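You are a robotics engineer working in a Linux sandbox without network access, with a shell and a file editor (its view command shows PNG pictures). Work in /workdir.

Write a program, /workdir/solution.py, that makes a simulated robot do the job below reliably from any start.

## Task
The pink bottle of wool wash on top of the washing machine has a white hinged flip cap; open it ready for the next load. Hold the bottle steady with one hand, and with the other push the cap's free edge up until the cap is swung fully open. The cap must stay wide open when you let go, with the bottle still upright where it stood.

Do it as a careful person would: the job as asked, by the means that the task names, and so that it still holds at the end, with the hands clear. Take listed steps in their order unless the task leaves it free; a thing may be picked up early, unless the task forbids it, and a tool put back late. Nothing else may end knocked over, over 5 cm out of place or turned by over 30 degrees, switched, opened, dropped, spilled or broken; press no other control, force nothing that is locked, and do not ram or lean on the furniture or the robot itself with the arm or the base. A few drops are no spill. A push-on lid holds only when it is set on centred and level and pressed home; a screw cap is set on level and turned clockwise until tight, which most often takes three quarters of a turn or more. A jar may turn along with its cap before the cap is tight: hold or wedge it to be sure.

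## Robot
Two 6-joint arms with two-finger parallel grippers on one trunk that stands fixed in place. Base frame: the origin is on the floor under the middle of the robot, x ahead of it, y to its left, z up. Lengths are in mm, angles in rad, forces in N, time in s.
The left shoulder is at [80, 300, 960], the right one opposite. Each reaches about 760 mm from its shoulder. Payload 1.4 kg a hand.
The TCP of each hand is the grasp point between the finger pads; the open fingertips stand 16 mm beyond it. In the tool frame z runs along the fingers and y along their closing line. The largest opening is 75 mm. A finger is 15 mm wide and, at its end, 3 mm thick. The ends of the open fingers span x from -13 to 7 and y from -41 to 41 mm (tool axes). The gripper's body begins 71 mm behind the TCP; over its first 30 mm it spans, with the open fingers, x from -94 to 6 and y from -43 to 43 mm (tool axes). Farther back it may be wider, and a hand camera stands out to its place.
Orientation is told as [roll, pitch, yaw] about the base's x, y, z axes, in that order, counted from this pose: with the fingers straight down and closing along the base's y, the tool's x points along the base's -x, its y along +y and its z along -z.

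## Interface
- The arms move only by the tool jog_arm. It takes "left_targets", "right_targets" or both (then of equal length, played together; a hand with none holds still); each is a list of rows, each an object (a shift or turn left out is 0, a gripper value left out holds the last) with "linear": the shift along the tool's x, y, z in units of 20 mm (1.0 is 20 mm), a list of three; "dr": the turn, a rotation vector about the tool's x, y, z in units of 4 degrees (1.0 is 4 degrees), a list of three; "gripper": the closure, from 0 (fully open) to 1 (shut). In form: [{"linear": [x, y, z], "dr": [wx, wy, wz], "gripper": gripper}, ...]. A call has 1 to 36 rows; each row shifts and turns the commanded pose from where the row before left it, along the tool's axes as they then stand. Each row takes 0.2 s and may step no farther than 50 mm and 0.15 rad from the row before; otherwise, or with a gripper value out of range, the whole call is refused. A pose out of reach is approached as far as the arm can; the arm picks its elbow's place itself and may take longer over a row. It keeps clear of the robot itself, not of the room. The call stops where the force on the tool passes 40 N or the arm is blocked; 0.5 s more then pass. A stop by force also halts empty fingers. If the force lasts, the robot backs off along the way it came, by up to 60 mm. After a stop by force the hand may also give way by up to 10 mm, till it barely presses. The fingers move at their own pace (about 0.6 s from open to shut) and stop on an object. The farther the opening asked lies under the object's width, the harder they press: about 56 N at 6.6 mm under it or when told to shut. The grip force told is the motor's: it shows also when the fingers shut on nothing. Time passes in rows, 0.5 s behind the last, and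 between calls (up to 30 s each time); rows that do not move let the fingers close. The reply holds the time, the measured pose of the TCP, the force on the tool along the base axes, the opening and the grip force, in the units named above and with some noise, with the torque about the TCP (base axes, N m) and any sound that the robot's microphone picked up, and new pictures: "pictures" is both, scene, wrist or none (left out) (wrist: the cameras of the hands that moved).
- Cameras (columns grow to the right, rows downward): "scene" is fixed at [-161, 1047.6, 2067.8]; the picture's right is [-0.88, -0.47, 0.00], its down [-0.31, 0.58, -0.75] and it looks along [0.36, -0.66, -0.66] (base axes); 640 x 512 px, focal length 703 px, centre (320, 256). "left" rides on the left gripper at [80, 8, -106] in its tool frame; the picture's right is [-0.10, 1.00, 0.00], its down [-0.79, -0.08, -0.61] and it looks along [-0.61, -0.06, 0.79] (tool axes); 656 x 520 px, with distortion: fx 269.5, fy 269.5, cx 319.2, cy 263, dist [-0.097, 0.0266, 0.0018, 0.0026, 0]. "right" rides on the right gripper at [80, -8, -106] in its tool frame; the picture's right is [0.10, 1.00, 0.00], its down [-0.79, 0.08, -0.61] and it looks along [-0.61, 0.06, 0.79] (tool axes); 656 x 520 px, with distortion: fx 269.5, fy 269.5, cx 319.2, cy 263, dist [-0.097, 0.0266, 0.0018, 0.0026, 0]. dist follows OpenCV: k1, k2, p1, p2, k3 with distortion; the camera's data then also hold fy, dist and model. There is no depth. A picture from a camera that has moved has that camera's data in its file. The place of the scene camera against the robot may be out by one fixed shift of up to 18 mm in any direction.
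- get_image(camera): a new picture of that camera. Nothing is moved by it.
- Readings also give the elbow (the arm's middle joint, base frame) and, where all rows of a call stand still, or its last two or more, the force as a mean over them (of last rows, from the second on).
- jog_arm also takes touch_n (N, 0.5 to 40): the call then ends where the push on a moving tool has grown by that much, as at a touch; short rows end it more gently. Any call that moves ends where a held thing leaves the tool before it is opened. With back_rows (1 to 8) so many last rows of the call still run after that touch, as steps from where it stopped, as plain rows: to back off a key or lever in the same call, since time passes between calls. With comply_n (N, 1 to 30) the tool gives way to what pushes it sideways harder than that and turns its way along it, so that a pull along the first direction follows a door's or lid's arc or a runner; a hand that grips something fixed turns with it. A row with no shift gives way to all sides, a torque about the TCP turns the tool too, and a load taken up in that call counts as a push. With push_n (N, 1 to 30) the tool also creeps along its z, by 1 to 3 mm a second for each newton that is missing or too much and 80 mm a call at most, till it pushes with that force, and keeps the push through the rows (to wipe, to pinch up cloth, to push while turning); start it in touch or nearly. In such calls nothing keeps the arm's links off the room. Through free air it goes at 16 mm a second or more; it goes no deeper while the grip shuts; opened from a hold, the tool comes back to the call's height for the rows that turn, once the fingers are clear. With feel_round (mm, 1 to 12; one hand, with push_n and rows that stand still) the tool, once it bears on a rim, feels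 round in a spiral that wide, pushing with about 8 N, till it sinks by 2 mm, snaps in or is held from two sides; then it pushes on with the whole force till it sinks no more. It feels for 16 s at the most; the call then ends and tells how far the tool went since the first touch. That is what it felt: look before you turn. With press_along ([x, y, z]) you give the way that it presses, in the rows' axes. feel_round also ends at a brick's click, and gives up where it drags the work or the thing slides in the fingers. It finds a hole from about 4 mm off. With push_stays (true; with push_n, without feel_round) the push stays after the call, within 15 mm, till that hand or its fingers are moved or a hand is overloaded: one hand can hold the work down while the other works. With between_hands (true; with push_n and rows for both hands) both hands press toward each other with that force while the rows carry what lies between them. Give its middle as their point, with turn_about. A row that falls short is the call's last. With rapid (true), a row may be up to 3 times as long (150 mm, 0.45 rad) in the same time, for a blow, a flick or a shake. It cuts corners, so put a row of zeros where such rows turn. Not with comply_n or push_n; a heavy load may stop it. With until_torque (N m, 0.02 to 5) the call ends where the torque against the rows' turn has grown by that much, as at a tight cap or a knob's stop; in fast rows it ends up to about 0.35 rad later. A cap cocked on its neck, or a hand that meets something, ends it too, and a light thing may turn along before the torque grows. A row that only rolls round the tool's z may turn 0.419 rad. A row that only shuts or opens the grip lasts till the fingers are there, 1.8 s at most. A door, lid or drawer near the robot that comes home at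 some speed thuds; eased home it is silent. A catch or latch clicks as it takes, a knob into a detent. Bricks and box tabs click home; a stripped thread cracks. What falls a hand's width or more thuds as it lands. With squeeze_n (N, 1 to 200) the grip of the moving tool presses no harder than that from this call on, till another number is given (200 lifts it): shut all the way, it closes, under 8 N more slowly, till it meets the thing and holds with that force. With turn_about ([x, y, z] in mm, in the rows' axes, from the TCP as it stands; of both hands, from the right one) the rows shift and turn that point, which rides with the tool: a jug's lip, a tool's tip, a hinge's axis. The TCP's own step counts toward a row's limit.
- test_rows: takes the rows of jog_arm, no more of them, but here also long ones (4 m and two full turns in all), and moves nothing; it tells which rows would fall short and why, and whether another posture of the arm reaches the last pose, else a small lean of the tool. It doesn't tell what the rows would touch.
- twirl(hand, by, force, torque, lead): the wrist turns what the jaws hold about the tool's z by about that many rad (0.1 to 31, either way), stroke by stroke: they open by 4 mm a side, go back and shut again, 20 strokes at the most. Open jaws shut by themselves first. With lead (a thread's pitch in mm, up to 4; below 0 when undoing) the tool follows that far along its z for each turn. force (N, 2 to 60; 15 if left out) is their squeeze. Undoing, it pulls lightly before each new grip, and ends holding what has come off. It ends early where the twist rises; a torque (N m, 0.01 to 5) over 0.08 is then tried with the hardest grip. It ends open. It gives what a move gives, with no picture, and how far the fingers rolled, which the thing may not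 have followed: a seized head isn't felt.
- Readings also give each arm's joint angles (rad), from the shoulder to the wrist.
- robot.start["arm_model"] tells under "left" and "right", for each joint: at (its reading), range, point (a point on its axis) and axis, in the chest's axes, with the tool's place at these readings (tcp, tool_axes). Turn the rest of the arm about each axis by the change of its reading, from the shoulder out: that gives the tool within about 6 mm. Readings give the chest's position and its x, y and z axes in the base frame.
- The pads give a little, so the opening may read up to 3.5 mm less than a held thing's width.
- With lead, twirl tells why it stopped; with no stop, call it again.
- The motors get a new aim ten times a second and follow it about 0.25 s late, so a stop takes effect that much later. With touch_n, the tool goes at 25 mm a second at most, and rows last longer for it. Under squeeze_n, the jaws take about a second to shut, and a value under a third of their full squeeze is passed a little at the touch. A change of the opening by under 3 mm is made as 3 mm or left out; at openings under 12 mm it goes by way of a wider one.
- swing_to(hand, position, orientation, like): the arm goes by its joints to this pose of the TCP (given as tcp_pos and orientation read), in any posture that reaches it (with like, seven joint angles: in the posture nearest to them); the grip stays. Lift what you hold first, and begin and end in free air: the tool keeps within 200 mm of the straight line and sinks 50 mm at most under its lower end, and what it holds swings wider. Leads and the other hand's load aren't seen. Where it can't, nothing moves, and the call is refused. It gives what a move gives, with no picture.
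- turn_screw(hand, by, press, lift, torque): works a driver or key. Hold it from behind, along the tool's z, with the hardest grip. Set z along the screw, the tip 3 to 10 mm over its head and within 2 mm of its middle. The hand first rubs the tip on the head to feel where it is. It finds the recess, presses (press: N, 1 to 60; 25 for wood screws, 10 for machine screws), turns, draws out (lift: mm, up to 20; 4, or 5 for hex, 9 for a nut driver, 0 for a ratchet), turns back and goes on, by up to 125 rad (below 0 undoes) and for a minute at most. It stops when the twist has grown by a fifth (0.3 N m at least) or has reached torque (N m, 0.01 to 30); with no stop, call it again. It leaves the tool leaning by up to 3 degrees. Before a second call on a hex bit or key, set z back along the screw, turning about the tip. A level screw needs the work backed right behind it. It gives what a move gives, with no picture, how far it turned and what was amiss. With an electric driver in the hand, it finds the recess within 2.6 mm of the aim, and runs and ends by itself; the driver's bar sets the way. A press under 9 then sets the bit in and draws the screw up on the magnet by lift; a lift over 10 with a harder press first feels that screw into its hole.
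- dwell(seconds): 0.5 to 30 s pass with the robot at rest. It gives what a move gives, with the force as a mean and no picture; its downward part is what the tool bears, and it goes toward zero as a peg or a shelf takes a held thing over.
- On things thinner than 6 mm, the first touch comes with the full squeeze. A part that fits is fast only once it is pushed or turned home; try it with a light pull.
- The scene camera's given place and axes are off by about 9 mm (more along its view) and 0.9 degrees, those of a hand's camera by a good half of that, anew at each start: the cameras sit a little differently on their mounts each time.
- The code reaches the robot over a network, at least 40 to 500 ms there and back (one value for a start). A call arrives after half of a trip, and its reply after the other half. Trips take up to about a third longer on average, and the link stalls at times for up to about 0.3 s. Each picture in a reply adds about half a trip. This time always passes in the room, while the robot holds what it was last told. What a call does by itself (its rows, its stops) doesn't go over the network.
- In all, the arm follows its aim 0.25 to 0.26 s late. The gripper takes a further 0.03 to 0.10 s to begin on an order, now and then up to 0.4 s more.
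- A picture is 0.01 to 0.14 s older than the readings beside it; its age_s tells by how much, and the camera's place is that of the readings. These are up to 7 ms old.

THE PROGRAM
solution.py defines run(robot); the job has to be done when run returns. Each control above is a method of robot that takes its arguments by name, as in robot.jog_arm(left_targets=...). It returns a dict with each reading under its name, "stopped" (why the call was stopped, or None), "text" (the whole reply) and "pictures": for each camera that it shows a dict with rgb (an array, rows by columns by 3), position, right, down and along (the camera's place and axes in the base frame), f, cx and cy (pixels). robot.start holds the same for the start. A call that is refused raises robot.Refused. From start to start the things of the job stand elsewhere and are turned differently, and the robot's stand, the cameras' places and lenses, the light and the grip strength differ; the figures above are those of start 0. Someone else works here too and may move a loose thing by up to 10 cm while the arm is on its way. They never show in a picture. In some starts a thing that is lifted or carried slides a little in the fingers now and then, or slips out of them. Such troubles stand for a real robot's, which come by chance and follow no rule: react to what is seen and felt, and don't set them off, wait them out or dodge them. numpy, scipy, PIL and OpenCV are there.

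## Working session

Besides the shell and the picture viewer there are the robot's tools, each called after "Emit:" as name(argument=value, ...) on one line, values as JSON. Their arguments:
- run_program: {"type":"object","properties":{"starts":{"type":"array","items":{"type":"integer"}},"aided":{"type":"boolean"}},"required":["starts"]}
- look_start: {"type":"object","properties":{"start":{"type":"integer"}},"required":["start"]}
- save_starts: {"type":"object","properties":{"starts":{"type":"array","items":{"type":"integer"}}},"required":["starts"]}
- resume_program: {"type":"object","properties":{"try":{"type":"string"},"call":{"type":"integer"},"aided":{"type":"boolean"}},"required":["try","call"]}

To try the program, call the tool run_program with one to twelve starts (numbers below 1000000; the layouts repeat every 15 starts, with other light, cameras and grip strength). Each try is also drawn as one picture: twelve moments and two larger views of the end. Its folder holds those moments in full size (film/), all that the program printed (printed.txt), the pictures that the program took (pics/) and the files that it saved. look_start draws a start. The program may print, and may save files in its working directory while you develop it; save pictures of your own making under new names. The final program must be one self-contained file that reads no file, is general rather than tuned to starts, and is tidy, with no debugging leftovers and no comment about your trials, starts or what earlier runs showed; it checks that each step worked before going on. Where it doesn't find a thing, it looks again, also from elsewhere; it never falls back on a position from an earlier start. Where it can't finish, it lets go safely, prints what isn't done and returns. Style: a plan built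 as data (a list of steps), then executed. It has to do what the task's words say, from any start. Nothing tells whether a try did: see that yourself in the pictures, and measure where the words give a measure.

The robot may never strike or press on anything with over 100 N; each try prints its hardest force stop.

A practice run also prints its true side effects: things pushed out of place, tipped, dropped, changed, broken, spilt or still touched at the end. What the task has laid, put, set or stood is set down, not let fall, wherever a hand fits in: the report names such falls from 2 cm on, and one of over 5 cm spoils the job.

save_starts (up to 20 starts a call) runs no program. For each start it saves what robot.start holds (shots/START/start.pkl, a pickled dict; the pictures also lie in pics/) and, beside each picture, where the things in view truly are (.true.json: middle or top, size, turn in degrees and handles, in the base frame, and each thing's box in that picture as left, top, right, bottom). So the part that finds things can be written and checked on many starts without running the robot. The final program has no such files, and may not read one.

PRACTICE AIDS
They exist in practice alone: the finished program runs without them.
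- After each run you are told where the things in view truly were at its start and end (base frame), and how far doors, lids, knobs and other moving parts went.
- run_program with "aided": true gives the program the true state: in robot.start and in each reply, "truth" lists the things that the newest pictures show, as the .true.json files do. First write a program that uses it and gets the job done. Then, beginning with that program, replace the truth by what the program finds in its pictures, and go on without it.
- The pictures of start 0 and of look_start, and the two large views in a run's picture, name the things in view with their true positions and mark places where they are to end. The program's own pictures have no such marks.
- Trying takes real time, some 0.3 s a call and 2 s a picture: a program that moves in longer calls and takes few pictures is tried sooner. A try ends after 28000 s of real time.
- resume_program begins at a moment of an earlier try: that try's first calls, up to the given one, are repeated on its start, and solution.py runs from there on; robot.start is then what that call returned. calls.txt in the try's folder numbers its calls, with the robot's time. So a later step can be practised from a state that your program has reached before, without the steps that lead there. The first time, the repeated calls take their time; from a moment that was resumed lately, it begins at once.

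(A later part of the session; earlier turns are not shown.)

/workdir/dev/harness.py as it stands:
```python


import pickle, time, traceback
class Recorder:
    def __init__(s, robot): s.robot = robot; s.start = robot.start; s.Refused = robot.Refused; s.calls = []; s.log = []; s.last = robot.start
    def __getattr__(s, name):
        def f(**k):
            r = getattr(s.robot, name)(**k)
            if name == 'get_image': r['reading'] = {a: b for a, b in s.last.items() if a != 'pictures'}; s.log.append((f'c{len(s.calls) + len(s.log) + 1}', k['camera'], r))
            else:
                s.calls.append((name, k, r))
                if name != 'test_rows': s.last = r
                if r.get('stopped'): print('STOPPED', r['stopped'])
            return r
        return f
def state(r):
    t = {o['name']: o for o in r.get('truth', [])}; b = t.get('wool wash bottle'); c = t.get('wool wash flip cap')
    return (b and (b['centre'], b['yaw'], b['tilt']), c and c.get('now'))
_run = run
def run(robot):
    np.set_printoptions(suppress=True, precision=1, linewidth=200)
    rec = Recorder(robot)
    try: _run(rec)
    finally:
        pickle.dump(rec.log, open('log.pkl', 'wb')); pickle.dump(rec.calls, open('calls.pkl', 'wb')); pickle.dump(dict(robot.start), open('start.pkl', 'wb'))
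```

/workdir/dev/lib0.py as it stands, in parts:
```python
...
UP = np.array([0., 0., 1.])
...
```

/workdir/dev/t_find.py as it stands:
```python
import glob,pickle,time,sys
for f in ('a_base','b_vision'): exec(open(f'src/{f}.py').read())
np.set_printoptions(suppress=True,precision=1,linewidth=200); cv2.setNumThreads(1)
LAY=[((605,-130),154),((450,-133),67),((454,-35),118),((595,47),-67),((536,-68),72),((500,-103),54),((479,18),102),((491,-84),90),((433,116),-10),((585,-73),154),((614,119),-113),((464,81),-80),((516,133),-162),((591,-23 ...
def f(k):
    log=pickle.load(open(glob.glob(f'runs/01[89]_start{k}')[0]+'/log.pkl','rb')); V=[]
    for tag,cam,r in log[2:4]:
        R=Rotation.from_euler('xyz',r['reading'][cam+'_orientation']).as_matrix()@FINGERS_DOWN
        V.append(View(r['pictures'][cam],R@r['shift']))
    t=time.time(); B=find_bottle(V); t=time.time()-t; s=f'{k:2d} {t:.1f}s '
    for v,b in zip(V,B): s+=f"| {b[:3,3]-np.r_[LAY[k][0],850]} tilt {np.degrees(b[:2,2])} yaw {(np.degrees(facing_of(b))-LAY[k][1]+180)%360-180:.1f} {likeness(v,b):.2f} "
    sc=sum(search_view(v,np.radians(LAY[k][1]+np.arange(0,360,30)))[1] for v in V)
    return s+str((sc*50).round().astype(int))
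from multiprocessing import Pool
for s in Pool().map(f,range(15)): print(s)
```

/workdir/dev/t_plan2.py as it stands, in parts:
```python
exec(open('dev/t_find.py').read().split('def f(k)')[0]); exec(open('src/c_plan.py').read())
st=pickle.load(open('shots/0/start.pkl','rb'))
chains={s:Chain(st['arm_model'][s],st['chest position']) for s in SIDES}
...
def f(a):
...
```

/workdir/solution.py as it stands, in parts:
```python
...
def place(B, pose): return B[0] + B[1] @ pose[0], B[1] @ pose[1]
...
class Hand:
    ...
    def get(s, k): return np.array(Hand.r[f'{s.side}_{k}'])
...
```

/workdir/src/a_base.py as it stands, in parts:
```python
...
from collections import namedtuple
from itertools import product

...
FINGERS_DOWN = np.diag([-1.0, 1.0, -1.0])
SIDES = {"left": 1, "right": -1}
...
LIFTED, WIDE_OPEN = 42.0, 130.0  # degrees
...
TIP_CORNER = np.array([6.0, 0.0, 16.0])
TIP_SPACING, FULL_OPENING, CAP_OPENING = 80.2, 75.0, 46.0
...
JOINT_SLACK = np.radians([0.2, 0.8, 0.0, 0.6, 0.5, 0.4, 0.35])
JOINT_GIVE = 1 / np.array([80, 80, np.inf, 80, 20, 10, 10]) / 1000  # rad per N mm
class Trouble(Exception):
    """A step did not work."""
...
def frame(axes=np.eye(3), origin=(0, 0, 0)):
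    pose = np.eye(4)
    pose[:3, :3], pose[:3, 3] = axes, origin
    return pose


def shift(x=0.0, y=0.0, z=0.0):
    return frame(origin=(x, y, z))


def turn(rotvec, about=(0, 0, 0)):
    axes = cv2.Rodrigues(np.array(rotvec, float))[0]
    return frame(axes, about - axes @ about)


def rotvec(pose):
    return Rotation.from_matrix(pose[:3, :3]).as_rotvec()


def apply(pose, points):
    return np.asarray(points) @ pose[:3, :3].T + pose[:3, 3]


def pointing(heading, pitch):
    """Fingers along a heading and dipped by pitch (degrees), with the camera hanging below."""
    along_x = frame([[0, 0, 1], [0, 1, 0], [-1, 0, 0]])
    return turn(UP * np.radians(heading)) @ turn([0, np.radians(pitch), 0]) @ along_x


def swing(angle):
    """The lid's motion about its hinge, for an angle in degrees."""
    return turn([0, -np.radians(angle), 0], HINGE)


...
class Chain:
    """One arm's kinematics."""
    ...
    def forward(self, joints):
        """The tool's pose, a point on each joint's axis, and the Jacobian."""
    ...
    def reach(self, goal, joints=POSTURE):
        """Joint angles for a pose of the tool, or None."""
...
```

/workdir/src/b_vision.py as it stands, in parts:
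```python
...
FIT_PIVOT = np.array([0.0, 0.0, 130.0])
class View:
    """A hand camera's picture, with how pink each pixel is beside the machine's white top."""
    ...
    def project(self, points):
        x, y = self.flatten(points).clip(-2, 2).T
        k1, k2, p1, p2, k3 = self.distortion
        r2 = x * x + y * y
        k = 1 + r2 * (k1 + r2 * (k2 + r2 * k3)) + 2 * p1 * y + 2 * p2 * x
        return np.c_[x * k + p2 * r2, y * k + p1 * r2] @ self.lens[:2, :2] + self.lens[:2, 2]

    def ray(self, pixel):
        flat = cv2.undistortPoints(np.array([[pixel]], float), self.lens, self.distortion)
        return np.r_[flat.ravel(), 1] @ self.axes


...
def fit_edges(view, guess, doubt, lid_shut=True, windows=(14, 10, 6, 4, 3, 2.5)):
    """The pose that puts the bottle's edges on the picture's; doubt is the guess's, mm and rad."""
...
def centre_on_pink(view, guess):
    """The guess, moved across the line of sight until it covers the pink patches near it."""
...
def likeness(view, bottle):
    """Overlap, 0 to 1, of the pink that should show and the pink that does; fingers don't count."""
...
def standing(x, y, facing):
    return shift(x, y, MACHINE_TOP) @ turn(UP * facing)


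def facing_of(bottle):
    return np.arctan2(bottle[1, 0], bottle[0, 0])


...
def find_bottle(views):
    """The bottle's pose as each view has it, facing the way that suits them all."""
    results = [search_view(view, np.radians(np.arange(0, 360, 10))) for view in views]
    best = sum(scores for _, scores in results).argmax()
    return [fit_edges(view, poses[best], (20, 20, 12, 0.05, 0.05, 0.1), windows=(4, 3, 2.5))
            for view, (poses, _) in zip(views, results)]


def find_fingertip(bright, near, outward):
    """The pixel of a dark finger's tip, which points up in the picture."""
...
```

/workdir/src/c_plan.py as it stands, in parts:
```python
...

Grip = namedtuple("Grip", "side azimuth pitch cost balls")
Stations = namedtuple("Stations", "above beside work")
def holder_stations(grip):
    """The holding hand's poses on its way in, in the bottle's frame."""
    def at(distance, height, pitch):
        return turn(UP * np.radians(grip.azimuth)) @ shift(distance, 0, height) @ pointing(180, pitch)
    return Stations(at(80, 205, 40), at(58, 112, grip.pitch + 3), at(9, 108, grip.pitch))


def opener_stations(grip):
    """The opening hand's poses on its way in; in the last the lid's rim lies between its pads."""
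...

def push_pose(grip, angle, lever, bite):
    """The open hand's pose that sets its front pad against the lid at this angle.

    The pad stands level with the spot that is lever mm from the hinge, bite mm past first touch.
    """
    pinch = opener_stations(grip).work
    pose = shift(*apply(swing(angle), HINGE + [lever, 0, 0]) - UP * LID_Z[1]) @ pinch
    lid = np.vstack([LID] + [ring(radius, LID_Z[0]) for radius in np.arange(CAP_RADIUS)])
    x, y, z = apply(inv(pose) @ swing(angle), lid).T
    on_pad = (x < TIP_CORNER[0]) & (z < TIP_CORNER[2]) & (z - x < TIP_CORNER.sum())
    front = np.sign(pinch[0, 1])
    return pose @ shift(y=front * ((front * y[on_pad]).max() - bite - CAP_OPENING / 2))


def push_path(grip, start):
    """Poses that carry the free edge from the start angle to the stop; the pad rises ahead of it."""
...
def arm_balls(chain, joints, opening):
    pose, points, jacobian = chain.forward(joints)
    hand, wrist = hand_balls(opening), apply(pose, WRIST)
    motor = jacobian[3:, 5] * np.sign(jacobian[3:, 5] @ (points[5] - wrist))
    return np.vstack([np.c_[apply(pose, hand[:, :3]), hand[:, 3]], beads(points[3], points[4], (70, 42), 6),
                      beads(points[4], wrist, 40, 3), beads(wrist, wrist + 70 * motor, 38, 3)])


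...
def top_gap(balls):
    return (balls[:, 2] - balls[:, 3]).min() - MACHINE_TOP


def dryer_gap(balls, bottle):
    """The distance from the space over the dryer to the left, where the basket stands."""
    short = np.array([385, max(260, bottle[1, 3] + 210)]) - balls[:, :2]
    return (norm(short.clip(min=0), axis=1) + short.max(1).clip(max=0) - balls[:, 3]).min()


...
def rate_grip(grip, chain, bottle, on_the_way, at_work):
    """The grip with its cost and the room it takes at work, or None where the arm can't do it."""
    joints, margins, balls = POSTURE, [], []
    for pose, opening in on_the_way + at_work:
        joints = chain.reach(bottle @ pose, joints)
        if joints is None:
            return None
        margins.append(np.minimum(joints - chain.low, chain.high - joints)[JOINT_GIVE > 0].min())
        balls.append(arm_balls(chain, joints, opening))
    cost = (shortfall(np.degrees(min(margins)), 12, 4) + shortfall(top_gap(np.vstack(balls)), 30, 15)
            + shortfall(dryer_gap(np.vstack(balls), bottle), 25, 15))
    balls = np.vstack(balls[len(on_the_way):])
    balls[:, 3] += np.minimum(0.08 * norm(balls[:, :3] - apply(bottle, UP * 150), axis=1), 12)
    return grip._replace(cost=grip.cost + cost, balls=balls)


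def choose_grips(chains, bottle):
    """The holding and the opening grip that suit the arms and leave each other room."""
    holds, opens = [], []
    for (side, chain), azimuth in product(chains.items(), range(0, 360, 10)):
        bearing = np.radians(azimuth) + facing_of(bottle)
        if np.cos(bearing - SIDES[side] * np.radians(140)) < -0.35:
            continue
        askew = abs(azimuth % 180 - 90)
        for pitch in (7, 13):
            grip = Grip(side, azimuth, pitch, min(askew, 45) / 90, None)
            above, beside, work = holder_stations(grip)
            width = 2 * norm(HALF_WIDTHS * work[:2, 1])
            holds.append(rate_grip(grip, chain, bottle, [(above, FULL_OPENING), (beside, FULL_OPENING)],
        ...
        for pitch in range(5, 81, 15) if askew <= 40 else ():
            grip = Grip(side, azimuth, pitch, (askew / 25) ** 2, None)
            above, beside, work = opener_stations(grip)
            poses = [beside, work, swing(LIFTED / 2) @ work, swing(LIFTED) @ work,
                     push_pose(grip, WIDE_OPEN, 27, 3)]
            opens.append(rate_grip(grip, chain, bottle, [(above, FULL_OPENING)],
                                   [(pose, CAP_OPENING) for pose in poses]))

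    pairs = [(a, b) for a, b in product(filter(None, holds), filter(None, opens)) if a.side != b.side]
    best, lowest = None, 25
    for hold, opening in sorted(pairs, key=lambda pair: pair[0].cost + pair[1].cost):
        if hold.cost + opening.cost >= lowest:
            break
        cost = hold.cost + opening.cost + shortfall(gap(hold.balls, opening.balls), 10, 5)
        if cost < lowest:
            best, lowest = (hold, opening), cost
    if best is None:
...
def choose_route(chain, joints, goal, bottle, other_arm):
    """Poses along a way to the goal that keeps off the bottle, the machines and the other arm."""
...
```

```bash
cd /workdir; cat > dev/t_plan3.py <<'E'
exec(open('dev/t_plan2.py').read().split('def f(a)')[0])
def info(k,h,o):
    B=standing(*LAY[k][0],np.radians(LAY[k][1])); print(k,LAY[k],h[:3],o[:3])
    for g in (h,o):
        ch=chains[g.side]; q=POSTURE
        if g is h: S=holder_stations(g); P=list(zip(('A','B','W'),S,(75,75,2*norm(HALF_WIDTHS*S.work[:2,1]))))
        else: S=opener_stations(g); P=list(zip(('A','B','W','r21','r42','end'),list(S)+[swing(21)@S.work,swing(42)@S.work,push_pose(g,130,27,3)],(75,46,46,32,46,46)))
        for n,p,op in P:
            q1=ch.reach(B@p,q)
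            if q1 is None: print('  ',n,'none'); continue
            q=q1; b=arm_balls(ch,q,op); s=''
            if g is h: hb=b; hp=B@p
            else:
                d=cdist(b[:,:3],hb[:,:3])-b[:,3:]-hb[:,3]; i,j=np.unravel_index(d.argmin(),d.shape); s=f'gap {d.min():.0f} O {apply(inv(B@p),b[i,:3]).round()} H {apply(inv(hp),hb[j,:3]).round()}'
            print('  ',n,np.delete(np.degrees(q),2).round(),f'top {top_gap(b):.0f} dry {dryer_gap(b,B):.0f}',s)
G=lambda s,a,p:Grip(s,a,p,0,None)
if __name__=='__main__':
  info(0,G('left',300,7),G('right',100,5))
  info(3,G('right',340,7),G('left',230,35))
  info(5,G('left',30,7),G('right',130,65))
  info(7,G('left',350,7),G('right',110,65))
  info(10,G('right',20,7),G('left',270,50))
E
python dev/t_plan3.py
```

```text
0 ((605, -130), 154) ('left', 300, 7) ('right', 100, 5)
   A none
   B [ 22.  62.  47.   3.  28. -19.] top 27 dry 22 
   W [ 26.  71.  34.  -1.  31. -12.] top 17 dry 43 
   A none
   B [ -3.  36.  83.  -7.  14. -21.] top 75 dry 408 gap 40 O [ 0. 26. 13.] H [-43. -33. -28.]
   W [  1.  39.  82. -14.  18. -16.] top 64 dry 373 gap 8 O [ 0. 26. 13.] H [-43. -33. -28.]
   r21 [ -0.  45.  78. -29.  15.  16.] top 67 dry 377 gap 21 O [ 0. 19. 13.] H [-43. -33. -28.]
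   r42 [ -1.  52.  74. -48.  14.  53.] top 78 dry 379 gap 16 O [  0. -26.  13.] H [-22.  31.  -6.]
   end [ -1.  51.  57.   1.  16. -18.] top 80 dry 393 gap 33 O [-0. 26. 13.] H [-43.  33. -28.]
3 ((595, 47), -67) ('right', 340, 7) ('left', 230, 35)
   A none
   B [ 14.  63.  39.  31.  15. -43.] top 27 dry 252 
   W [ 18.  63.  48.   5.  17. -24.] top 17 dry 203 
   A [29. 24. 65. 42. 99.  7.] top 215 dry 71 gap 35 O [  0. -40.  13.] H [-83.  44. -62.]
   B [28. 26. 74. 26. 99.  6.] top 169 dry 66 gap 21 O [  0. -26.  13.] H [-63.  41. -50.]
   W [27. 33. 69. 23. 98.  6.] top 140 dry 61 gap 6 O [  0. -30. -15.] H [-43.  38. -28.]
   r21 [24. 24. 94. -8. 89. 17.] top 110 dry 46 gap 19 O [  0. -23. -15.] H [-43.  38. -28.]
   r42 [ 21.  24. 110. -40.  83.  30.] top 85 dry 31 gap 25 O [  0. -29.  -6.] H [-43.  38. -28.]
   end [23. 26. 76. 23. 95.  3.] top 156 dry 39 gap 48 O [  0. -27.   4.] H [-43.  38. -28.]
5 ((500, -103), 54) ('left', 30, 7) ('right', 130, 65)
   A none
   B [ 22.  42.  80.  -1.  19. -31.] top 27 dry 30 
   W [ 27.  46.  80. -17.  22. -17.] top 17 dry 54 
   A none
   B [26. 41. 30. 86. 99. 20.] top 192 dry 300 gap 20 O [ 0. 29. -6.] H [-83. -41. -60.]
   W [26. 38. 45. 73. 99. 20.] top 151 dry 300 gap 8 O [  0.  34. -43.] H [-83. -41. -60.]
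   r21 [21. 16. 84. 38. 88. 22.] top 152 dry 341 gap 24 O [ 0. 20.  4.] H [-43. -37. -28.]
   r42 [ 16.   4. 111.   5.  76.  28.] top 149 dry 341 gap 28 O [ 0. 27.  4.] H [-43. -37. -28.]
   end [22. 29. 57. 70. 97. 16.] top 167 dry 344 gap 42 O [ 0. 26. 13.] H [-43. -37. -28.]
7 ((491, -84), 90) ('left', 350, 7) ('right', 110, 65)
   A none
   B [ 20.  44.  75.  16.  14. -44.] top 27 dry 19 
   W [ 25.  45.  80. -10.  17. -24.] top 17 dry 44 
   A none
   B [27. 38. 35. 82. 93.  7.] top 192 dry 285 gap 28 O [ 0. 26. 13.] H [-63. -42. -50.]
   W [27. 37. 48. 70. 93.  6.] top 151 dry 280 gap 12 O [ 0. 27.  4.] H [-43. -39. -28.]
   r21 [19. 25. 70. 51. 72.  9.] top 151 dry 324 gap 25 O [ 0. 19. 13.] H [-43. -39. -28.]
   r42 [12. 19. 88. 31. 52. 16.] top 146 dry 326 gap 32 O [ 0. 26. 13.] H [-43. -39. -28.]
   end [21. 33. 49. 72. 90.  1.] top 167 dry 329 gap 54 O [ 0. 26. 13.] H [-22.  36.  -6.]
10 ((614, 119), -113) ('right', 20, 7) ('left', 270, 50)
   A none
   B [ 21.  65.  40.   9.  26. -22.] top 27 dry 249 
   W [ 25.  76.  23.   5.  28. -13.] top 17 dry 200 
   A [17. 45. 22. 74. 86. -5.] top 225 dry 64 gap 34 O [  0. -41.  13.] H [-83.  44. -62.]
   B [17. 48. 26. 66. 86. -5.] top 187 dry 64 gap 23 O [  0. -26.  13.] H [-63.  41. -50.]
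   W [17. 52. 28. 61. 86. -4.] top 151 dry 63 gap 10 O [  0. -32. -25.] H [-63.  41. -50.]
   r21 none
   r42 none
   end none
```

```bash
cd /workdir; python - <<'E'
s=open('src/c_plan.py').read()
a=s.index('Grip = namedtuple'); b=s.index('def push_pose')
s=s[:a]+'''# A hand comes at the bottle from an azimuth in the bottle's frame with its fingers dipped by
# pitch; its shoulder lies detour farther round. All three are in degrees.
Grip = namedtuple("Grip", "side azimuth pitch detour cost balls")
Stations = namedtuple("Stations", "above before beside work")


def stations(grip, work, standoff):
    """A hand's poses in the bottle's frame, from above the cap's height down to its work."""
    def at(distance, height, detour, dip):
        heading = grip.azimuth + detour * grip.detour
        return (turn(UP * np.radians(heading)) @ shift(distance, 0, height)
                @ pointing(180, grip.pitch + dip * (42 - grip.pitch)))
    x, y, z = apply(work, [0, 0, -standoff])
    return Stations(at(95, 220, 0.6, 1), at(np.hypot(x, y) + 30, 0.75 * z + 58, 0.3, 0.45),
                    at(np.hypot(x, y), z + 4, 0, 0.1), work)


def holder_stations(grip):
    work = turn(UP * np.radians(grip.azimuth)) @ shift(9, 0, 108) @ pointing(180, grip.pitch)
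    return stations(grip, work, 42)


def opener_stations(grip):
    """At work the lid's free edge and its hinge lie between the tips of the pads."""
    depth = 9.5 - 2.5 * np.cos(np.radians(grip.pitch))
    work = shift(z=LID_Z[1]) @ pointing(grip.azimuth + 180, grip.pitch) @ shift(0.5, 0, -depth)
    return stations(grip, work, 32)


'''+s[b:]
a=s.index('        bearing = np.radians(azimuth)'); b=s.index('    pairs = [')
s=s[:a]+'''        x, y, _ = apply(inv(bottle), chain.points[0])
        detour = (np.degrees(np.arctan2(y, x)) - azimuth + 180) % 360 - 180
        askew = abs(azimuth % 180 - 90)
        if abs(detour) > 90:
            continue
        for pitch in (7, 13):
            grip = Grip(side, azimuth, pitch, detour, min(askew, 45) / 90, None)
            *way, work = holder_stations(grip)
            holds.append(rate_grip(grip, chain, bottle, way, [(work, 2 * norm(HALF_WIDTHS * work[:2, 1]))]))
        for pitch in range(5, 81, 12) if askew <= 40 else ():
            grip = Grip(side, azimuth, pitch, detour, (askew / 25) ** 2, None)
            *way, work = opener_stations(grip)
            poses = [work, swing(LIFTED / 2) @ work, swing(LIFTED) @ work, push_pose(grip, WIDE_OPEN, 27, 3)]
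            opens.append(rate_grip(grip, chain, bottle, way, [(pose, CAP_OPENING) for pose in poses]))

'''+s[b:]
s=s.replace("for pose, opening in on_the_way + at_work:","for pose, opening in [(pose, FULL_OPENING) for pose in on_the_way] + at_work:")
open('src/c_plan.py','w').write(s)
E
OMP_NUM_THREADS=1 python dev/t_plan2.py;  OMP_NUM_THREADS=1 python dev/t_plan2.py 40 1
```

```text
(605, -130) 154 the two hands can't both get at the bottle where it stands
(450, -133) 67 3s H left 0 7 c1.9 O 120 65 c1.4 gap 4 dry 72 route 15 11
(454, -35) 118 4s H left 340 7 c1.3 O 100 65 c0.2 gap 4 dry 52 route 12 12
(595, 47) -67 3s H right 340 7 c1.3 O 230 41 c2.6 gap -0 dry 24 route 15 13
(536, -68) 72 3s H left 10 7 c3.2 O 130 53 c2.6 gap 3 dry 26 route 9 12
(500, -103) 54 4s H left 20 7 c1.5 O 130 53 c2.6 gap 0 dry 47 route 10 12
(479, 18) 102 3s H left 20 7 c1.3 O 130 53 c2.6 gap 0 dry 50 route 12 12
(491, -84) 90 3s H left 350 7 c1.3 O 110 65 c0.6 gap 4 dry 44 route 13 12
(433, 116) -10 3s H right 290 13 c0.2 O 110 41 c0.8 gap 5 dry 42 route 11 15
(585, -73) 154 2s H left 310 7 c1.4 O 100 5 c0.2 gap 2 dry 33 route 19 10
(614, 119) -113 the two hands can't both get at the bottle where it stands
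(464, 81) -80 4s H right 0 7 c1.3 O 240 65 c1.4 gap 4 dry 30 route 10 14
(516, 133) -162 3s H right 70 7 c1.0 O 290 29 c1.6 gap -0 dry 11 route 11 12
(591, -23) 118 3s H left 0 7 c1.8 O 130 29 c2.6 gap 1 dry 27 route 10 10
(470, 22) 112 3s H left 10 7 c1.3 O 130 53 c2.6 gap 3 dry 48 route 12 12
(527, 126) -128 3s H right 50 7 c1.2 O 270 5 c0.1 gap 0 dry 20 route 13 12
(619, -52) -27 2s H right 290 7 c1.0 O 130 17 c3.7 gap 1 dry 18 route 10 17
(593, -25) 17 3s H right 250 7 c1.0 O 90 29 c0.6 gap 2 dry 26 route 9 10
(425, 70) 13 3s H right 270 13 c0.0 O 90 41 c0.1 gap 4 dry 45 route 11 12
(489, 80) -70 3s H right 350 7 c1.3 O 230 65 c2.6 gap 4 dry 33 route 10 13
(515, -102) -34 5s H left 110 7 c1.1 O 290 41 c0.6 gap 6 dry 43 route 10 11
(462, -66) 90 4s H left 350 7 c1.3 O 110 65 c0.6 gap 4 dry 47 route 12 12
(478, -4) 173 3s H right 100 7 c0.9 O 290 17 c1.3 gap 4 dry 13 route 11 12
(621, 62) 14 3s H right 240 7 c1.1 O 100 29 c9.8 gap -7 dry -12 route 20 14
(478, -95) 169 3s H left 270 7 c0.8 O 90 5 c0.2 gap 6 dry 54 route 13 11
(528, -107) 44 3s H right 220 7 c1.7 O 50 5 c2.6 gap -4 dry 57 route 10 10
(583, 31) 150 3s H left 340 7 c2.3 O 110 5 c0.6 gap -1 dry 18 route 13 10
(428, 8) -14 3s H right 280 13 c0.1 O 100 41 c0.2 gap 5 dry 59 route 11 13
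(433, 39) 126 3s H left 0 7 c1.3 O 120 53 c1.4 gap 3 dry 59 route 13 12
(544, -67) 122 3s H left 330 7 c2.0 O 90 53 c0.0 gap 2 dry 29 route 10 12
(526, 3) 91 3s H left 20 7 c3.2 O 130 53 c2.6 gap 0 dry 20 route 12 12
(451, 89) 65 3s H right 220 7 c1.3 O 50 29 c2.6 gap -3 dry 45 route 10 13
(585, -86) 108 4s H left 350 7 c1.7 O 110 41 c0.6 gap 1 dry 34 route 24 12
(460, -117) 127 4s H left 310 7 c1.2 O 120 41 c1.4 gap 6 dry 69 route 14 11
(600, 105) -10 2s H right 250 7 c1.0 O 120 29 c5.7 gap -7 dry 5 route 18 13
(477, -138) 52 5s H left 50 7 c1.2 O 110 65 c1.0 gap -1 dry 99 route 16 11
(571, 93) -78 4s H right 350 7 c1.3 O 240 41 c1.4 gap -0 dry 31 route 15 13
(465, 39) 109 3s H left 10 7 c3.0 O 130 53 c2.6 gap 3 dry 26 route 12 12
(622, -97) -6 the two hands can't both get at the bottle where it stands
(607, -21) 32 3s H left 90 7 c1.2 O 230 17 c2.6 gap -2 dry 28 route 10 10
(425, 48) 150 3s H left 330 7 c1.3 O 90 53 c0.0 gap 2 dry 40 route 13 12
(593, 107) 57 the two hands can't both get at the bottle where it stands
(471, 75) -103 3s H right 20 7 c1.3 O 260 53 c0.5 gap 3 dry 17 route 10 13
(594, -122) 117 3s H left 20 7 c1.3 O 130 29 c2.6 gap -3 dry 100 route 19 11
(454, -34) -65 4s H right 340 7 c1.8 O 230 53 c2.6 gap 0 dry 126 route 10 18
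(565, -89) -37 3s H left 130 7 c1.5 O 300 17 c1.4 gap 5 dry 37 route 20 10
(421, -66) -28 3s H right 280 7 c0.9 O 100 17 c0.2 gap 6 dry 64 route 11 13
(442, 37) -43 3s H right 310 13 c0.4 O 130 41 c4.1 gap 6 dry 10 route 11 14
(572, 43) -24 3s H right 300 7 c1.1 O 130 29 c11.1 gap 5 dry -5 route 11 13
(602, 36) 111 3s H left 20 7 c3.9 O 130 29 c2.6 gap -3 dry 12 route 14 11
(491, 12) -109 3s H right 20 7 c1.3 O 260 53 c0.2 gap 3 dry 24 route 11 14
(629, -71) -87 4s H right 350 7 c1.3 O 230 29 c2.6 gap -1 dry 48 route 11 18
(435, -67) 94 6s H left 340 7 c1.6 O 100 65 c0.2 gap 4 dry 53 route 13 12
(566, -103) -44 2s H left 130 7 c1.5 O 300 17 c1.4 gap 5 dry 34 route 16 11
(508, 46) -15 3s H right 290 7 c1.0 O 120 53 c2.1 gap 7 dry 35 route 10 12
```

```bash
cd /workdir; cat > dev/t_plan3.py <<'E'
exec(open('dev/t_plan2.py').read().split('def f(a)')[0])
def info(lay,h,o):
    B=standing(*lay[0],np.radians(lay[1])); print(lay,h[:3],o[:3])
    for g0 in (h,o):
        ch=chains[g0[0]]; q=POSTURE; x,y,_=apply(inv(B),ch.points[0]); g=Grip(*g0,(np.degrees(np.arctan2(y,x))-g0[1]+180)%360-180,0,None); print(' detour',round(g.detour))
        if g0 is h: S=holder_stations(g); P=list(zip(('A','F','B','W'),S,(75,75,75,2*norm(HALF_WIDTHS*S.work[:2,1]))))
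        else: S=opener_stations(g); P=list(zip(('A','F','B','W','r21','r42','end'),list(S)+[swing(21)@S.work,swing(42)@S.work,push_pose(g,130,27,3)],(75,75,46,46,32,46,46)))
        for n,p,op in P:
            q1=ch.reach(B@p,q)
            if q1 is None: print('  ',n,'none'); continue
            q=q1; b=arm_balls(ch,q,op); s=''
            if g0 is h: hb=b; hp=B@p
            else:
                d=cdist(b[:,:3],hb[:,:3])-b[:,3:]-hb[:,3]; i,j=np.unravel_index(d.argmin(),d.shape); s=f'gap {d.min():.0f} O {apply(inv(B@p),b[i,:3]).round()} H {apply(inv(hp),hb[j,:3]).round()}'
            print('  ',n,np.delete(np.degrees(q),2).round(),f'top {top_gap(b):.0f} dry {dryer_gap(b,B):.0f}',s)
if __name__=='__main__':
  info(LAY[0],('left',300,7),('right',100,5))
  info(LAY[0],('left',330,7),('right',120,5))
  info(LAY[10],('right',20,7),('left',240,29))
E
python dev/t_plan3.py
```

```text
((605, -130), 154) ('left', 300, 7) ('right', 100, 5)
 detour 48
   A none
   F [ 25.  46.  59.  16.  48. -22.] top 89 dry 43 
   B [ 23.  63.  43.   6.  29. -20.] top 34 dry 26 
   W [ 26.  71.  34.  -1.  31. -12.] top 17 dry 43 
 detour -57
   A [  7.  19.  71.  47.  66. -24.] top 207 dry 392 gap 77 O [ 0. 41. 13.] H [-83. -39. -62.]
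   F [ -1.  23.  87.  16.  38. -30.] top 123 dry 412 gap 52 O [ 0. 41. 13.] H [-43. -33. -28.]
   B [ -2.  37.  76.   9.  16. -32.] top 79 dry 404 gap 34 O [ 0. 26. 13.] H [-22. -31.  -6.]
   W [  1.  39.  82. -14.  18. -16.] top 64 dry 373 gap 8 O [ 0. 26. 13.] H [-43. -33. -28.]
   r21 [ -0.  45.  78. -29.  15.  16.] top 67 dry 377 gap 21 O [ 0. 19. 13.] H [-43. -33. -28.]
   r42 [ -1.  52.  74. -48.  14.  53.] top 78 dry 379 gap 16 O [  0. -26.  13.] H [-22.  31.  -6.]
   end [ -1.  51.  57.   1.  16. -18.] top 80 dry 393 gap 33 O [-0. 26. 13.] H [-43.  33. -28.]
((605, -130), 154) ('left', 330, 7) ('right', 120, 5)
 detour 18
   A none
   F [33. 34. 81. -1. 74. -7.] top 89 dry 86 
   B [ 31.  42.  85. -26.  66.  -5.] top 34 dry 75 
   W [ 33.  52.  73. -27.  67.  -3.] top 17 dry 79 
 detour -77
   A [  4.  25.  62.  54.  59. -33.] top 207 dry 405 gap 48 O [ 0. 41. 13.] H [-83. -43. -62.]
   F [ -3.  39.  59.  48.  27. -52.] top 123 dry 427 gap 38 O [ 0. 41. 13.] H [-43. -37. -28.]
   B none
   W none
   r21 none
   r42 none
   end none
((614, 119), -113) ('right', 20, 7) ('left', 240, 29)
 detour -50
   A none
   F [ 24.  48.  56.  19.  46. -24.] top 89 dry 259 
   B [ 21.  67.  34.  13.  26. -22.] top 34 dry 242 
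   W [ 25.  76.  23.   5.  28. -13.] top 17 dry 200 
 detour 35
   A [ 12.  18.  73.  43.  75. -14.] top 207 dry 47 gap 66 O [  0. -41.  13.] H [-83.  44. -62.]
   F [  8.  22.  78.  30.  63. -21.] top 168 dry 28 gap 41 O [  0. -41.  13.] H [-43.  38. -28.]
   B [  7.  31.  70.  30.  52. -28.] top 147 dry 16 gap 26 O [  0. -26.  13.] H [-43.  38. -28.]
   W [  9.  35.  69.  24.  53. -25.] top 124 dry 27 gap 9 O [  0. -27.   4.] H [-43.  38. -28.]
   r21 [ 4. 37. 74.  8. 38. -5.] top 104 dry 1 gap 23 O [  0. -19.  13.] H [-43.  38. -28.]
   r42 [  1.  41.  82. -25.  28.  28.] top 88 dry -17 gap 26 O [ 0. 26. 13.] H [-22. -36.  -6.]
   end [  4.  43.  52.  36.  49. -29.] top 140 dry -2 gap 51 O [ -0. -26.  13.] H [-22. -36.  -6.]
```

```bash
cd /workdir; python - <<'E'
s=open('src/c_plan.py').read()
a=s.index('# A hand comes'); b=s.index('def holder_stations')
s=s[:a]+'''# A hand comes at the bottle from an azimuth with its fingers dipped by pitch, both in degrees.
# The azimuth and the place of its shoulder are in the bottle's frame.
Grip = namedtuple("Grip", "side azimuth pitch shoulder cost balls")
Stations = namedtuple("Stations", "above before beside work")


def detour(azimuth, shoulder):
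    return (np.degrees(np.arctan2(shoulder[1], shoulder[0])) - azimuth + 180) % 360 - 180


def stations(grip, work, standoff):
    """A hand's poses in the bottle's frame, from above the cap's height down to its work."""
    def at(distance, height, toward_shoulder, dip):
        azimuth = grip.azimuth + toward_shoulder * detour(grip.azimuth, grip.shoulder)
        return (turn(UP * np.radians(azimuth)) @ shift(distance, 0, height)
                @ pointing(180, grip.pitch + dip * (40 - grip.pitch)))
    x, y, z = apply(work, [0, 0, -standoff])
    return Stations(above=at(max(95, norm(grip.shoulder[:2]) - 520), 220, 0.6, 1),
                    before=at(np.hypot(x, y) + 30, 0.75 * z + 58, 0.3, 0.45),
                    beside=at(np.hypot(x, y), z + 4, 0.05, 0.08), work=work)


'''+s[b:]
s=s.replace('''        x, y, _ = apply(inv(bottle), chain.points[0])
        detour = (np.degrees(np.arctan2(y, x)) - azimuth + 180) % 360 - 180
        askew = abs(azimuth % 180 - 90)
        if abs(detour) > 90:''','''        shoulder, askew = apply(inv(bottle), chain.points[0]), abs(azimuth % 180 - 90)
        if abs(detour(azimuth, shoulder)) > 90:''').replace("pitch, detour, ","pitch, shoulder, ")
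open('src/c_plan.py','w').write(s)
s=open('dev/t_plan3.py').read()
s=s.replace("x,y,_=apply(inv(B),ch.points[0]); g=Grip(*g0,(np.degrees(np.arctan2(y,x))-g0[1]+180)%360-180,0,None); print(' detour',round(g.detour))","g=Grip(*g0,apply(inv(B),ch.points[0]),0,None)")
open('dev/t_plan3.py','w').write(s)
E
OMP_NUM_THREADS=1 python dev/t_plan2.py;  OMP_NUM_THREADS=1 python dev/t_plan2.py 80 1 | grep -E "can't|gap -[4-9]|dry -|way|reach"
```

```text
(605, -130) 154 5s H left 300 7 c1.1 O 100 5 c0.2 gap 2 dry 43 route 10 11
(450, -133) 67 3s H left 0 7 c1.9 O 120 65 c1.4 gap 4 dry 72 route 14 12
(454, -35) 118 3s H left 340 7 c1.3 O 100 65 c0.2 gap 4 dry 52 route 13 13
(595, 47) -67 3s H right 340 7 c1.3 O 230 41 c2.6 gap -0 dry 24 route 10 13
(536, -68) 72 3s H left 10 7 c3.1 O 130 53 c2.6 gap 3 dry 26 route 14 13
(500, -103) 54 4s H left 20 7 c1.4 O 130 53 c2.6 gap 0 dry 47 route 14 13
(479, 18) 102 3s H left 10 7 c3.4 O 130 53 c2.6 gap 3 dry 30 route 13 13
(491, -84) 90 3s H left 350 7 c1.3 O 110 65 c0.6 gap 4 dry 44 route 12 13
(433, 116) -10 4s H right 290 13 c0.2 O 110 41 c0.7 gap 5 dry 42 route 11 15
(585, -73) 154 4s H left 310 7 c1.2 O 100 5 c0.2 gap 2 dry 33 route 14 11
(614, 119) -113 3s H right 20 7 c1.3 O 270 41 c1.9 gap -0 dry 4 route 10 13
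(464, 81) -80 4s H right 0 7 c1.3 O 240 65 c1.4 gap 4 dry 30 route 11 14
(516, 133) -162 4s H right 90 7 c0.9 O 290 29 c1.6 gap 1 dry 11 route 11 13
(591, -23) 118 4s H left 0 7 c1.5 O 130 29 c2.6 gap 1 dry 27 route 13 11
(470, 22) 112 4s H left 10 7 c1.3 O 130 53 c2.6 gap 3 dry 48 route 13 13
(621, 62) 14 3s H right 250 7 c1.0 O 110 17 c5.6 gap -2 dry -6 route 10 12
(593, 107) 57 the two hands can't both get at the bottle where it stands
(572, 43) -24 3s H right 300 7 c1.1 O 130 29 c10.9 gap 5 dry -5 route 10 13
(543, 95) 81 the two hands can't both get at the bottle where it stands
(624, 76) 104 3s H left 30 7 c4.0 O 130 17 c2.6 gap -10 dry 9there is no clear way for the hand
(462, 136) 92 3s H left 30 7 c3.4 O 130 41 c2.6 gap -6 dry 24 route 12 13
(620, 83) 61 the two hands can't both get at the bottle where it stands
```

```bash
cd /workdir; cat > src/d_hand.py <<'E'

# ---------------------------------------------------------------- moving

class Hand:
    """One arm: its readings, the pose it was last told (aim), and where it sees the bottle."""

    def __init__(self, robot, side, readings):
        self.robot, self.side, self.readings = robot, side, readings
        self.chain = Chain(readings["arm_model"][side], readings["chest position"])
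        self.home = shift(280, SIDES[side] * 250, 1040) @ pointing(0, 85)
        self.aim = self.pose()
        self.eye_error = None
        self.grip = self.stations = self.bottle = None
        self.station = None

    def read(self, name):
        return np.array(self.readings[f"{self.side}_{name}"])

    def pose(self):
        axes = Rotation.from_euler("xyz", self.read("orientation")).as_matrix() @ FINGERS_DOWN
        return frame(axes, self.read("tcp_pos"))

    def balls(self):
        return arm_balls(self.chain, self.read("joint angles"), self.read("opening"))

    def jog(self, rows, **options):
        for first in range(0, len(rows), 36):
            reply = self.robot.jog_arm(**{f"{self.side}_targets": rows[first:first + 36]}, **options)
            self.readings.update(reply)
            hitch = reply["stopped"] or next((key for key in reply if "out of reach" in key), None)
            if hitch:
                self.aim = self.pose()
                raise Trouble(f"the {self.side} arm was stopped: {hitch}")

    def follow(self, aims, stride=30.0, twist=0.12):
        """Lead the aim through these poses, by so many mm and rad a row at most."""
        rows = []
        for aim in aims:
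            way, spin = aim[:3, 3] - self.aim[:3, 3], rotvec(inv(self.aim) @ aim)
            count = 1 + int(max(norm(way) / stride, norm(spin) / twist))
            for i in range(count):
                axes = (self.aim @ turn(spin * i / count))[:3, :3]
                rows.append({"linear": (way @ axes / count / 20).tolist(),
                             "dr": (np.degrees(spin) / count / 4).tolist()})
            self.aim = aim
        self.jog(rows)

    def set_opening(self, opening):
        self.jog([{"gripper": 1 - opening / FULL_OPENING}, {}])

    def squeeze(self, force):
        self.jog([{"gripper": 1.0}, {}, {}], squeeze_n=force)
        return self.read("opening")

    def joints_for(self, pose):
        joints = self.chain.reach(pose, self.read("joint angles"))
        if joints is None:
            raise Trouble(f"a place is out of the {self.side} arm's reach")
        return joints

    def aim_for(self, joints):
        return self.chain.forward(np.clip(joints, self.chain.low, self.chain.high))[0]

    def settle(self, goal, stride=10.0, within=1.0, attempts=4):
        """Bring the readings to a pose; each joint is led by as much as its friction holds it back."""
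        wanted = self.joints_for(goal)
        for _ in range(attempts):
            now = self.joints_for(self.pose())
            told, way = self.joints_for(self.aim), np.sign(wanted - now)
            lead = way * np.clip(way * (told - now), 0.7 * JOINT_SLACK, 3 * JOINT_SLACK)
            self.follow([self.aim_for(np.where(abs(wanted - now) > 0.0012, wanted + lead, told))], stride)
            miss = norm((self.pose() - goal)[:3, 3])
            if miss < within:
                break
        return miss

    def bear_down(self, force):
        jacobian = self.chain.forward(self.read("joint angles"))[2]
        bend = -force * jacobian[2] * JOINT_GIVE
        bend += np.clip(bend, -JOINT_SLACK / 2, JOINT_SLACK / 2)
        self.follow([self.aim_for(self.joints_for(self.pose()) + bend)], stride=8)

    def relax(self):
        self.follow([self.pose()], stride=8)

    def look(self):
        picture = self.robot.get_image(camera=self.side)["pictures"][self.side]
        return View(picture, 0 * UP if self.eye_error is None else self.pose()[:3, :3] @ self.eye_error)

    def place_camera(self, views):
        """Find where the camera really sits from where the open fingertips show in its pictures."""
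        view, pose = views[-1], self.pose()
        bright = np.max([each.bright for each in views], axis=0)
        expected = view.project(apply(pose, TIP_CORNER + [[0, -39, 0], [0, 39, 0]]))
        rays = np.array([view.ray(find_fingertip(bright, near, outward))
                         for near, outward in zip(expected, (-1, 1))]) @ pose[:3, :3]
        lengths, misfit = np.linalg.lstsq(np.c_[-rays[0], rays[1]], [0, TIP_SPACING, 0], rcond=None)[:2]
        error = TIP_CORNER - apply(inv(pose), view.eye) - lengths @ rays / 2
        if misfit[0] < 2.5 ** 2 and norm(error) < 25:
            self.eye_error = error

E
cat > src/e_steps.py <<'E'

# ---------------------------------------------------------------- the steps

# Where the hands look from: ahead, to the side, height (mm), turn inward and dip (degrees).
LOOKOUTS = [(382, 115, 1100, 30, 50), (400, 130, 1150, 15, 55), (330, 200, 1100, 45, 45)]
FINGER_LOOKOUTS = [(330, 170, 1060, 20, 75), (350, 140, 1080, 10, 70), (370, 120, 1060, 30, 80)]

# How far a sighting may be out when the next is made: mm along x, y, z and rad about them.
DOUBT_FAR = (30, 30, 20, 0.05, 0.05, 0.06)
DOUBT_NEAR = (6, 6, 4, 0.015, 0.015, 0.03)
DOUBT_UNMOVED = (5, 5, 0.5, 0.005, 0.005, 0.03)


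class Job:
    def __init__(self, robot):
        readings = dict(robot.start)
        self.hands = {side: Hand(robot, side, readings) for side in SIDES}
        self.roles = {}
        self.bottle = None
        self.lid_angle = 0.0

    def travel(self, hand, goal):
        other = next(each for each in self.hands.values() if each is not hand)
        bottle = next(pose for pose in (hand.bottle, self.bottle, shift(1e4)) if pose is not None)
        hand.follow(choose_route(hand.chain, hand.read("joint angles"), goal, bottle, other.balls()), 45, 0.14)

    def look_from(self, hand, lookout):
        ahead, aside, height, inward, dip = lookout
        sign = SIDES[hand.side]
        self.travel(hand, shift(ahead, sign * aside, height) @ pointing(-sign * inward, dip))
        return hand.look()

    def sight(self, hand, doubt, leeway):
        """Update where this hand has the bottle; it may be off by leeway mm without having moved."""
        view = hand.look()
        guess = centre_on_pink(view, hand.bottle) if doubt is DOUBT_FAR else hand.bottle
        seen = fit_edges(view, guess, doubt, lid_shut=self.lid_angle < 5)
        moved = norm(apply(seen, FIT_PIVOT) - apply(hand.bottle, FIT_PIVOT))
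        if likeness(view, seen) < 0.6 or moved > leeway:
            raise Trouble("the bottle is not where it was seen before")
        hand.bottle = seen
        return view


def raise_hands(job):
    for hand in job.hands.values():
        if hand.read("opening") < FULL_OPENING - 1:
            hand.set_opening(FULL_OPENING)
        hand.follow([hand.home])


def place_cameras(job):
    for hand in job.hands.values():
        views = [hand.look()] if hand.eye_error is None else []
        for lookout in FINGER_LOOKOUTS:
            if hand.eye_error is None:
                views.append(job.look_from(hand, lookout))
                hand.place_camera(views)
        if hand.eye_error is None:
            raise Trouble(f"the {hand.side} camera doesn't show the fingertips")


def survey(job):
    for lookout in LOOKOUTS:
        views = [job.look_from(hand, lookout) for hand in job.hands.values()]
        with suppress(Trouble):
            sightings = find_bottle(views)
            break
    else:
        raise Trouble("the pink bottle is not in sight from anywhere")
    for hand, seen in zip(job.hands.values(), sightings):
        hand.bottle = seen
    mean = np.mean(sightings, axis=0)
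    job.bottle = standing(*mean[:2, 3], facing_of(mean))


def share_out(job):
    grips = choose_grips({side: hand.chain for side, hand in job.hands.items()}, job.bottle)
    for role, grip, layout in zip(("holder", "opener"), grips, (holder_stations, opener_stations)):
        hand = job.roles[role] = job.hands[grip.side]
        hand.grip, hand.stations = grip, layout(grip)
    opener = job.roles["opener"]
    job.travel(opener, opener.home)


def come_beside(job, role):
    hand = job.roles[role]
    job.travel(hand, job.bottle @ hand.stations.above)
    hand.station = "above"
    job.sight(hand, DOUBT_FAR, 35)
    for hand.station, doubt in (("before", DOUBT_FAR), ("beside", DOUBT_NEAR)):
        hand.settle(hand.bottle @ getattr(hand.stations, hand.station), 16, within=3, attempts=2)
        job.sight(hand, doubt, 20)


def move_in(job, role):
    """Go the last bit, and correct until the hand's camera has it in its place."""
    hand = job.roles[role]
    hand.station = "work"
    for _ in range(3):
        hand.settle(hand.bottle @ hand.stations.work, 8)
        job.sight(hand, DOUBT_NEAR, 15)
        miss = norm((hand.pose() - hand.bottle @ hand.stations.work)[:3, 3])
        if miss < 2:
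            break
    if miss > 5:
        raise Trouble(f"the {hand.side} hand stays {miss:.0f} mm from its place")


def hold_bottle(job):
    holder = job.roles["holder"]
    if not 38 < holder.squeeze(40) < 68:
        raise Trouble("the fingers did not close on the bottle")
    holder.bear_down(6)
    job.sight(job.roles["opener"], DOUBT_UNMOVED, 15)


def lift_free_edge(job):
    opener = job.roles["opener"]
    opener.set_opening(CAP_OPENING)
    opener.settle(opener.bottle @ opener.stations.work @ shift(z=-24), within=2, attempts=2)
    move_in(job, "opener")
    if not 27 < opener.squeeze(40) < 35:
        raise Trouble("the pads did not meet the lid's rim")
    start, bottle = opener.pose(), opener.bottle
    opener.follow([bottle @ swing(angle) @ inv(bottle) @ start for angle in np.linspace(0, LIFTED, 16)])
    opener.set_opening(CAP_OPENING)
    job.lid_angle = LIFTED


def push_wide_open(job):
    opener = job.roles["opener"]
    for pose in push_path(opener.grip, job.lid_angle):
        opener.settle(opener.bottle @ pose, 5, within=1.5, attempts=2)
        opener.look()
    clear = shift(6, 0, 16) @ pose
    for pose in (clear, clear @ shift(z=-30), shift(z=12) @ opener.stations.beside):
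        opener.settle(opener.bottle @ pose, 8, within=3, attempts=2)
        opener.look()
    opener.station = "beside"
    job.sight(opener, DOUBT_NEAR, 20)


def let_go(job):
    holder = job.roles["holder"]
    holder.relax()
    holder.set_opening(FULL_OPENING)


def withdraw(job, role, to=None):
    hand = job.roles[role]
    while hand.station not in ("above", to):
        hand.station = Stations._fields[Stations._fields.index(hand.station) - 1]
        hand.settle(hand.bottle @ getattr(hand.stations, hand.station), 14, within=4, attempts=2)
        hand.look()
    if to is None:
        job.travel(hand, hand.home)
        hand.station = None


PLAN = [
    ("raise both hands", raise_hands),
    ("check the cameras against the fingertips", place_cameras),
    ("find the bottle", survey),
    ("choose which hand holds and which opens", share_out),
    ("bring the holding hand beside the bottle", come_beside, "holder"),
    ("bring the opening hand beside the cap", come_beside, "opener"),
    ("put the holding hand round the bottle", move_in, "holder"),
    ("hold the bottle steady", hold_bottle),
    ("push the cap's free edge up", lift_free_edge),
    ("push the cap fully open", push_wide_open),
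    ("take the opening hand away", withdraw, "opener", "before"),
    ("let go of the bottle", let_go),
    ("take the holding hand away", withdraw, "holder"),
    ("take the opening hand away", withdraw, "opener"),
]


def run(robot):
    job = Job(robot)
    for name, step, *arguments in PLAN:
        step(job, *arguments)
E
sed -i 's/^from itertools import product/from contextlib import suppress\nfrom itertools import product/' src/a_base.py
cat >> dev/harness.py <<'E'

import io, sys
TRACE = []
def note(*a):
    b = io.StringIO(); print(*a, file=b); TRACE.append(b.getvalue()); open('trace.txt', 'w').write(''.join(TRACE))
def wrap(cls, name, after):
    f = getattr(cls, name)
    def g(s, *a, **k):
        before = {h: h.bottle for h in getattr(s, 'hands', {}).values()}
        r = f(s, *a, **k); after(s, r, before, *a); return r
    setattr(cls, name, g)
def where(h):
    T = inv(h.bottle) @ h.pose(); return T[:3, 3], np.degrees(rotvec(T @ inv(h.stations.work)))
def _sight(job, view, before, h, *a):
    d = inv(before[h]) @ h.bottle; r = h.robot.log[-1][2]; r['seen'] = h.bottle
    note('  sight', len(h.robot.log) - 1, h.side, h.station, 'd', apply(d, FIT_PIVOT) - FIT_PIVOT, np.degrees(rotvec(d)), f'like {likeness(view, h.bottle):.2f}', 'off work', where(h)[0] - h.stations.work[:3, 3], 'tilt', np.degrees(h.bottle[:2, 2]))
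def _look(h, view, before):
    r = h.robot.log[-1][2]; r.update(guess=h.bottle, eye_error=view.eye - r['pictures'][h.side]['position'], station=h.station, tool=h.pose())
    if 'truth' in r: note('  look', len(h.robot.log) - 1, h.side, h.robot.log[-1][0], *state(r))
wrap(Job, 'sight', _sight); wrap(Hand, 'look', _look)
wrap(Hand, 'settle', lambda h, r, b, goal, *a: note('  settle', h.side, f"t{h.readings['clock']:.0f}", (h.pose() - goal)[:3, 3] @ h.bottle[:3, :3], np.degrees(rotvec(h.pose() @ inv(goal)))))
wrap(Hand, 'squeeze', lambda h, r, b, *a: note('  squeeze', h.side, r, h.read('gripper_force')))
def traced(name, f):
    def g(job, *a):
        h = job.roles.get('holder'); p = h and h.pose()
        note(name, 'call', sum(map(len, (job.hands['left'].robot.log, job.hands['left'].robot.calls))))
        try: return f(job, *a)
        except Trouble as e: note('  TROUBLE', e); raise
        finally:
            if f is share_out and job.roles: note('  ', job.bottle[:2, 3], round(np.degrees(facing_of(job.bottle))), [h.grip[:3] for h in job.roles.values()])
            if h and h.station == 'work': note('  holder moved', (h.pose() - p)[:3, 3] @ h.bottle[:3, :3], np.degrees(rotvec(h.pose() @ inv(p))) @ h.bottle[:3, :3], h.read('opening'))
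    return g
PLAN[:] = [(n, traced(n, f), *a) for n, f, *a in PLAN]
E
cat > build.sh <<'E'
#!/bin/sh
cd /workdir; cat src/a_base.py src/b_vision.py src/c_plan.py src/d_hand.py src/e_steps.py > solution.py
[ "$1" = final ] || cat dev/harness.py "$@" >> solution.py
python -c "import ast;ast.parse(open('/workdir/solution.py').read())"
E
chmod +x build.sh; ./build.sh; python -c "import solution"
```

```text
(no output)
```

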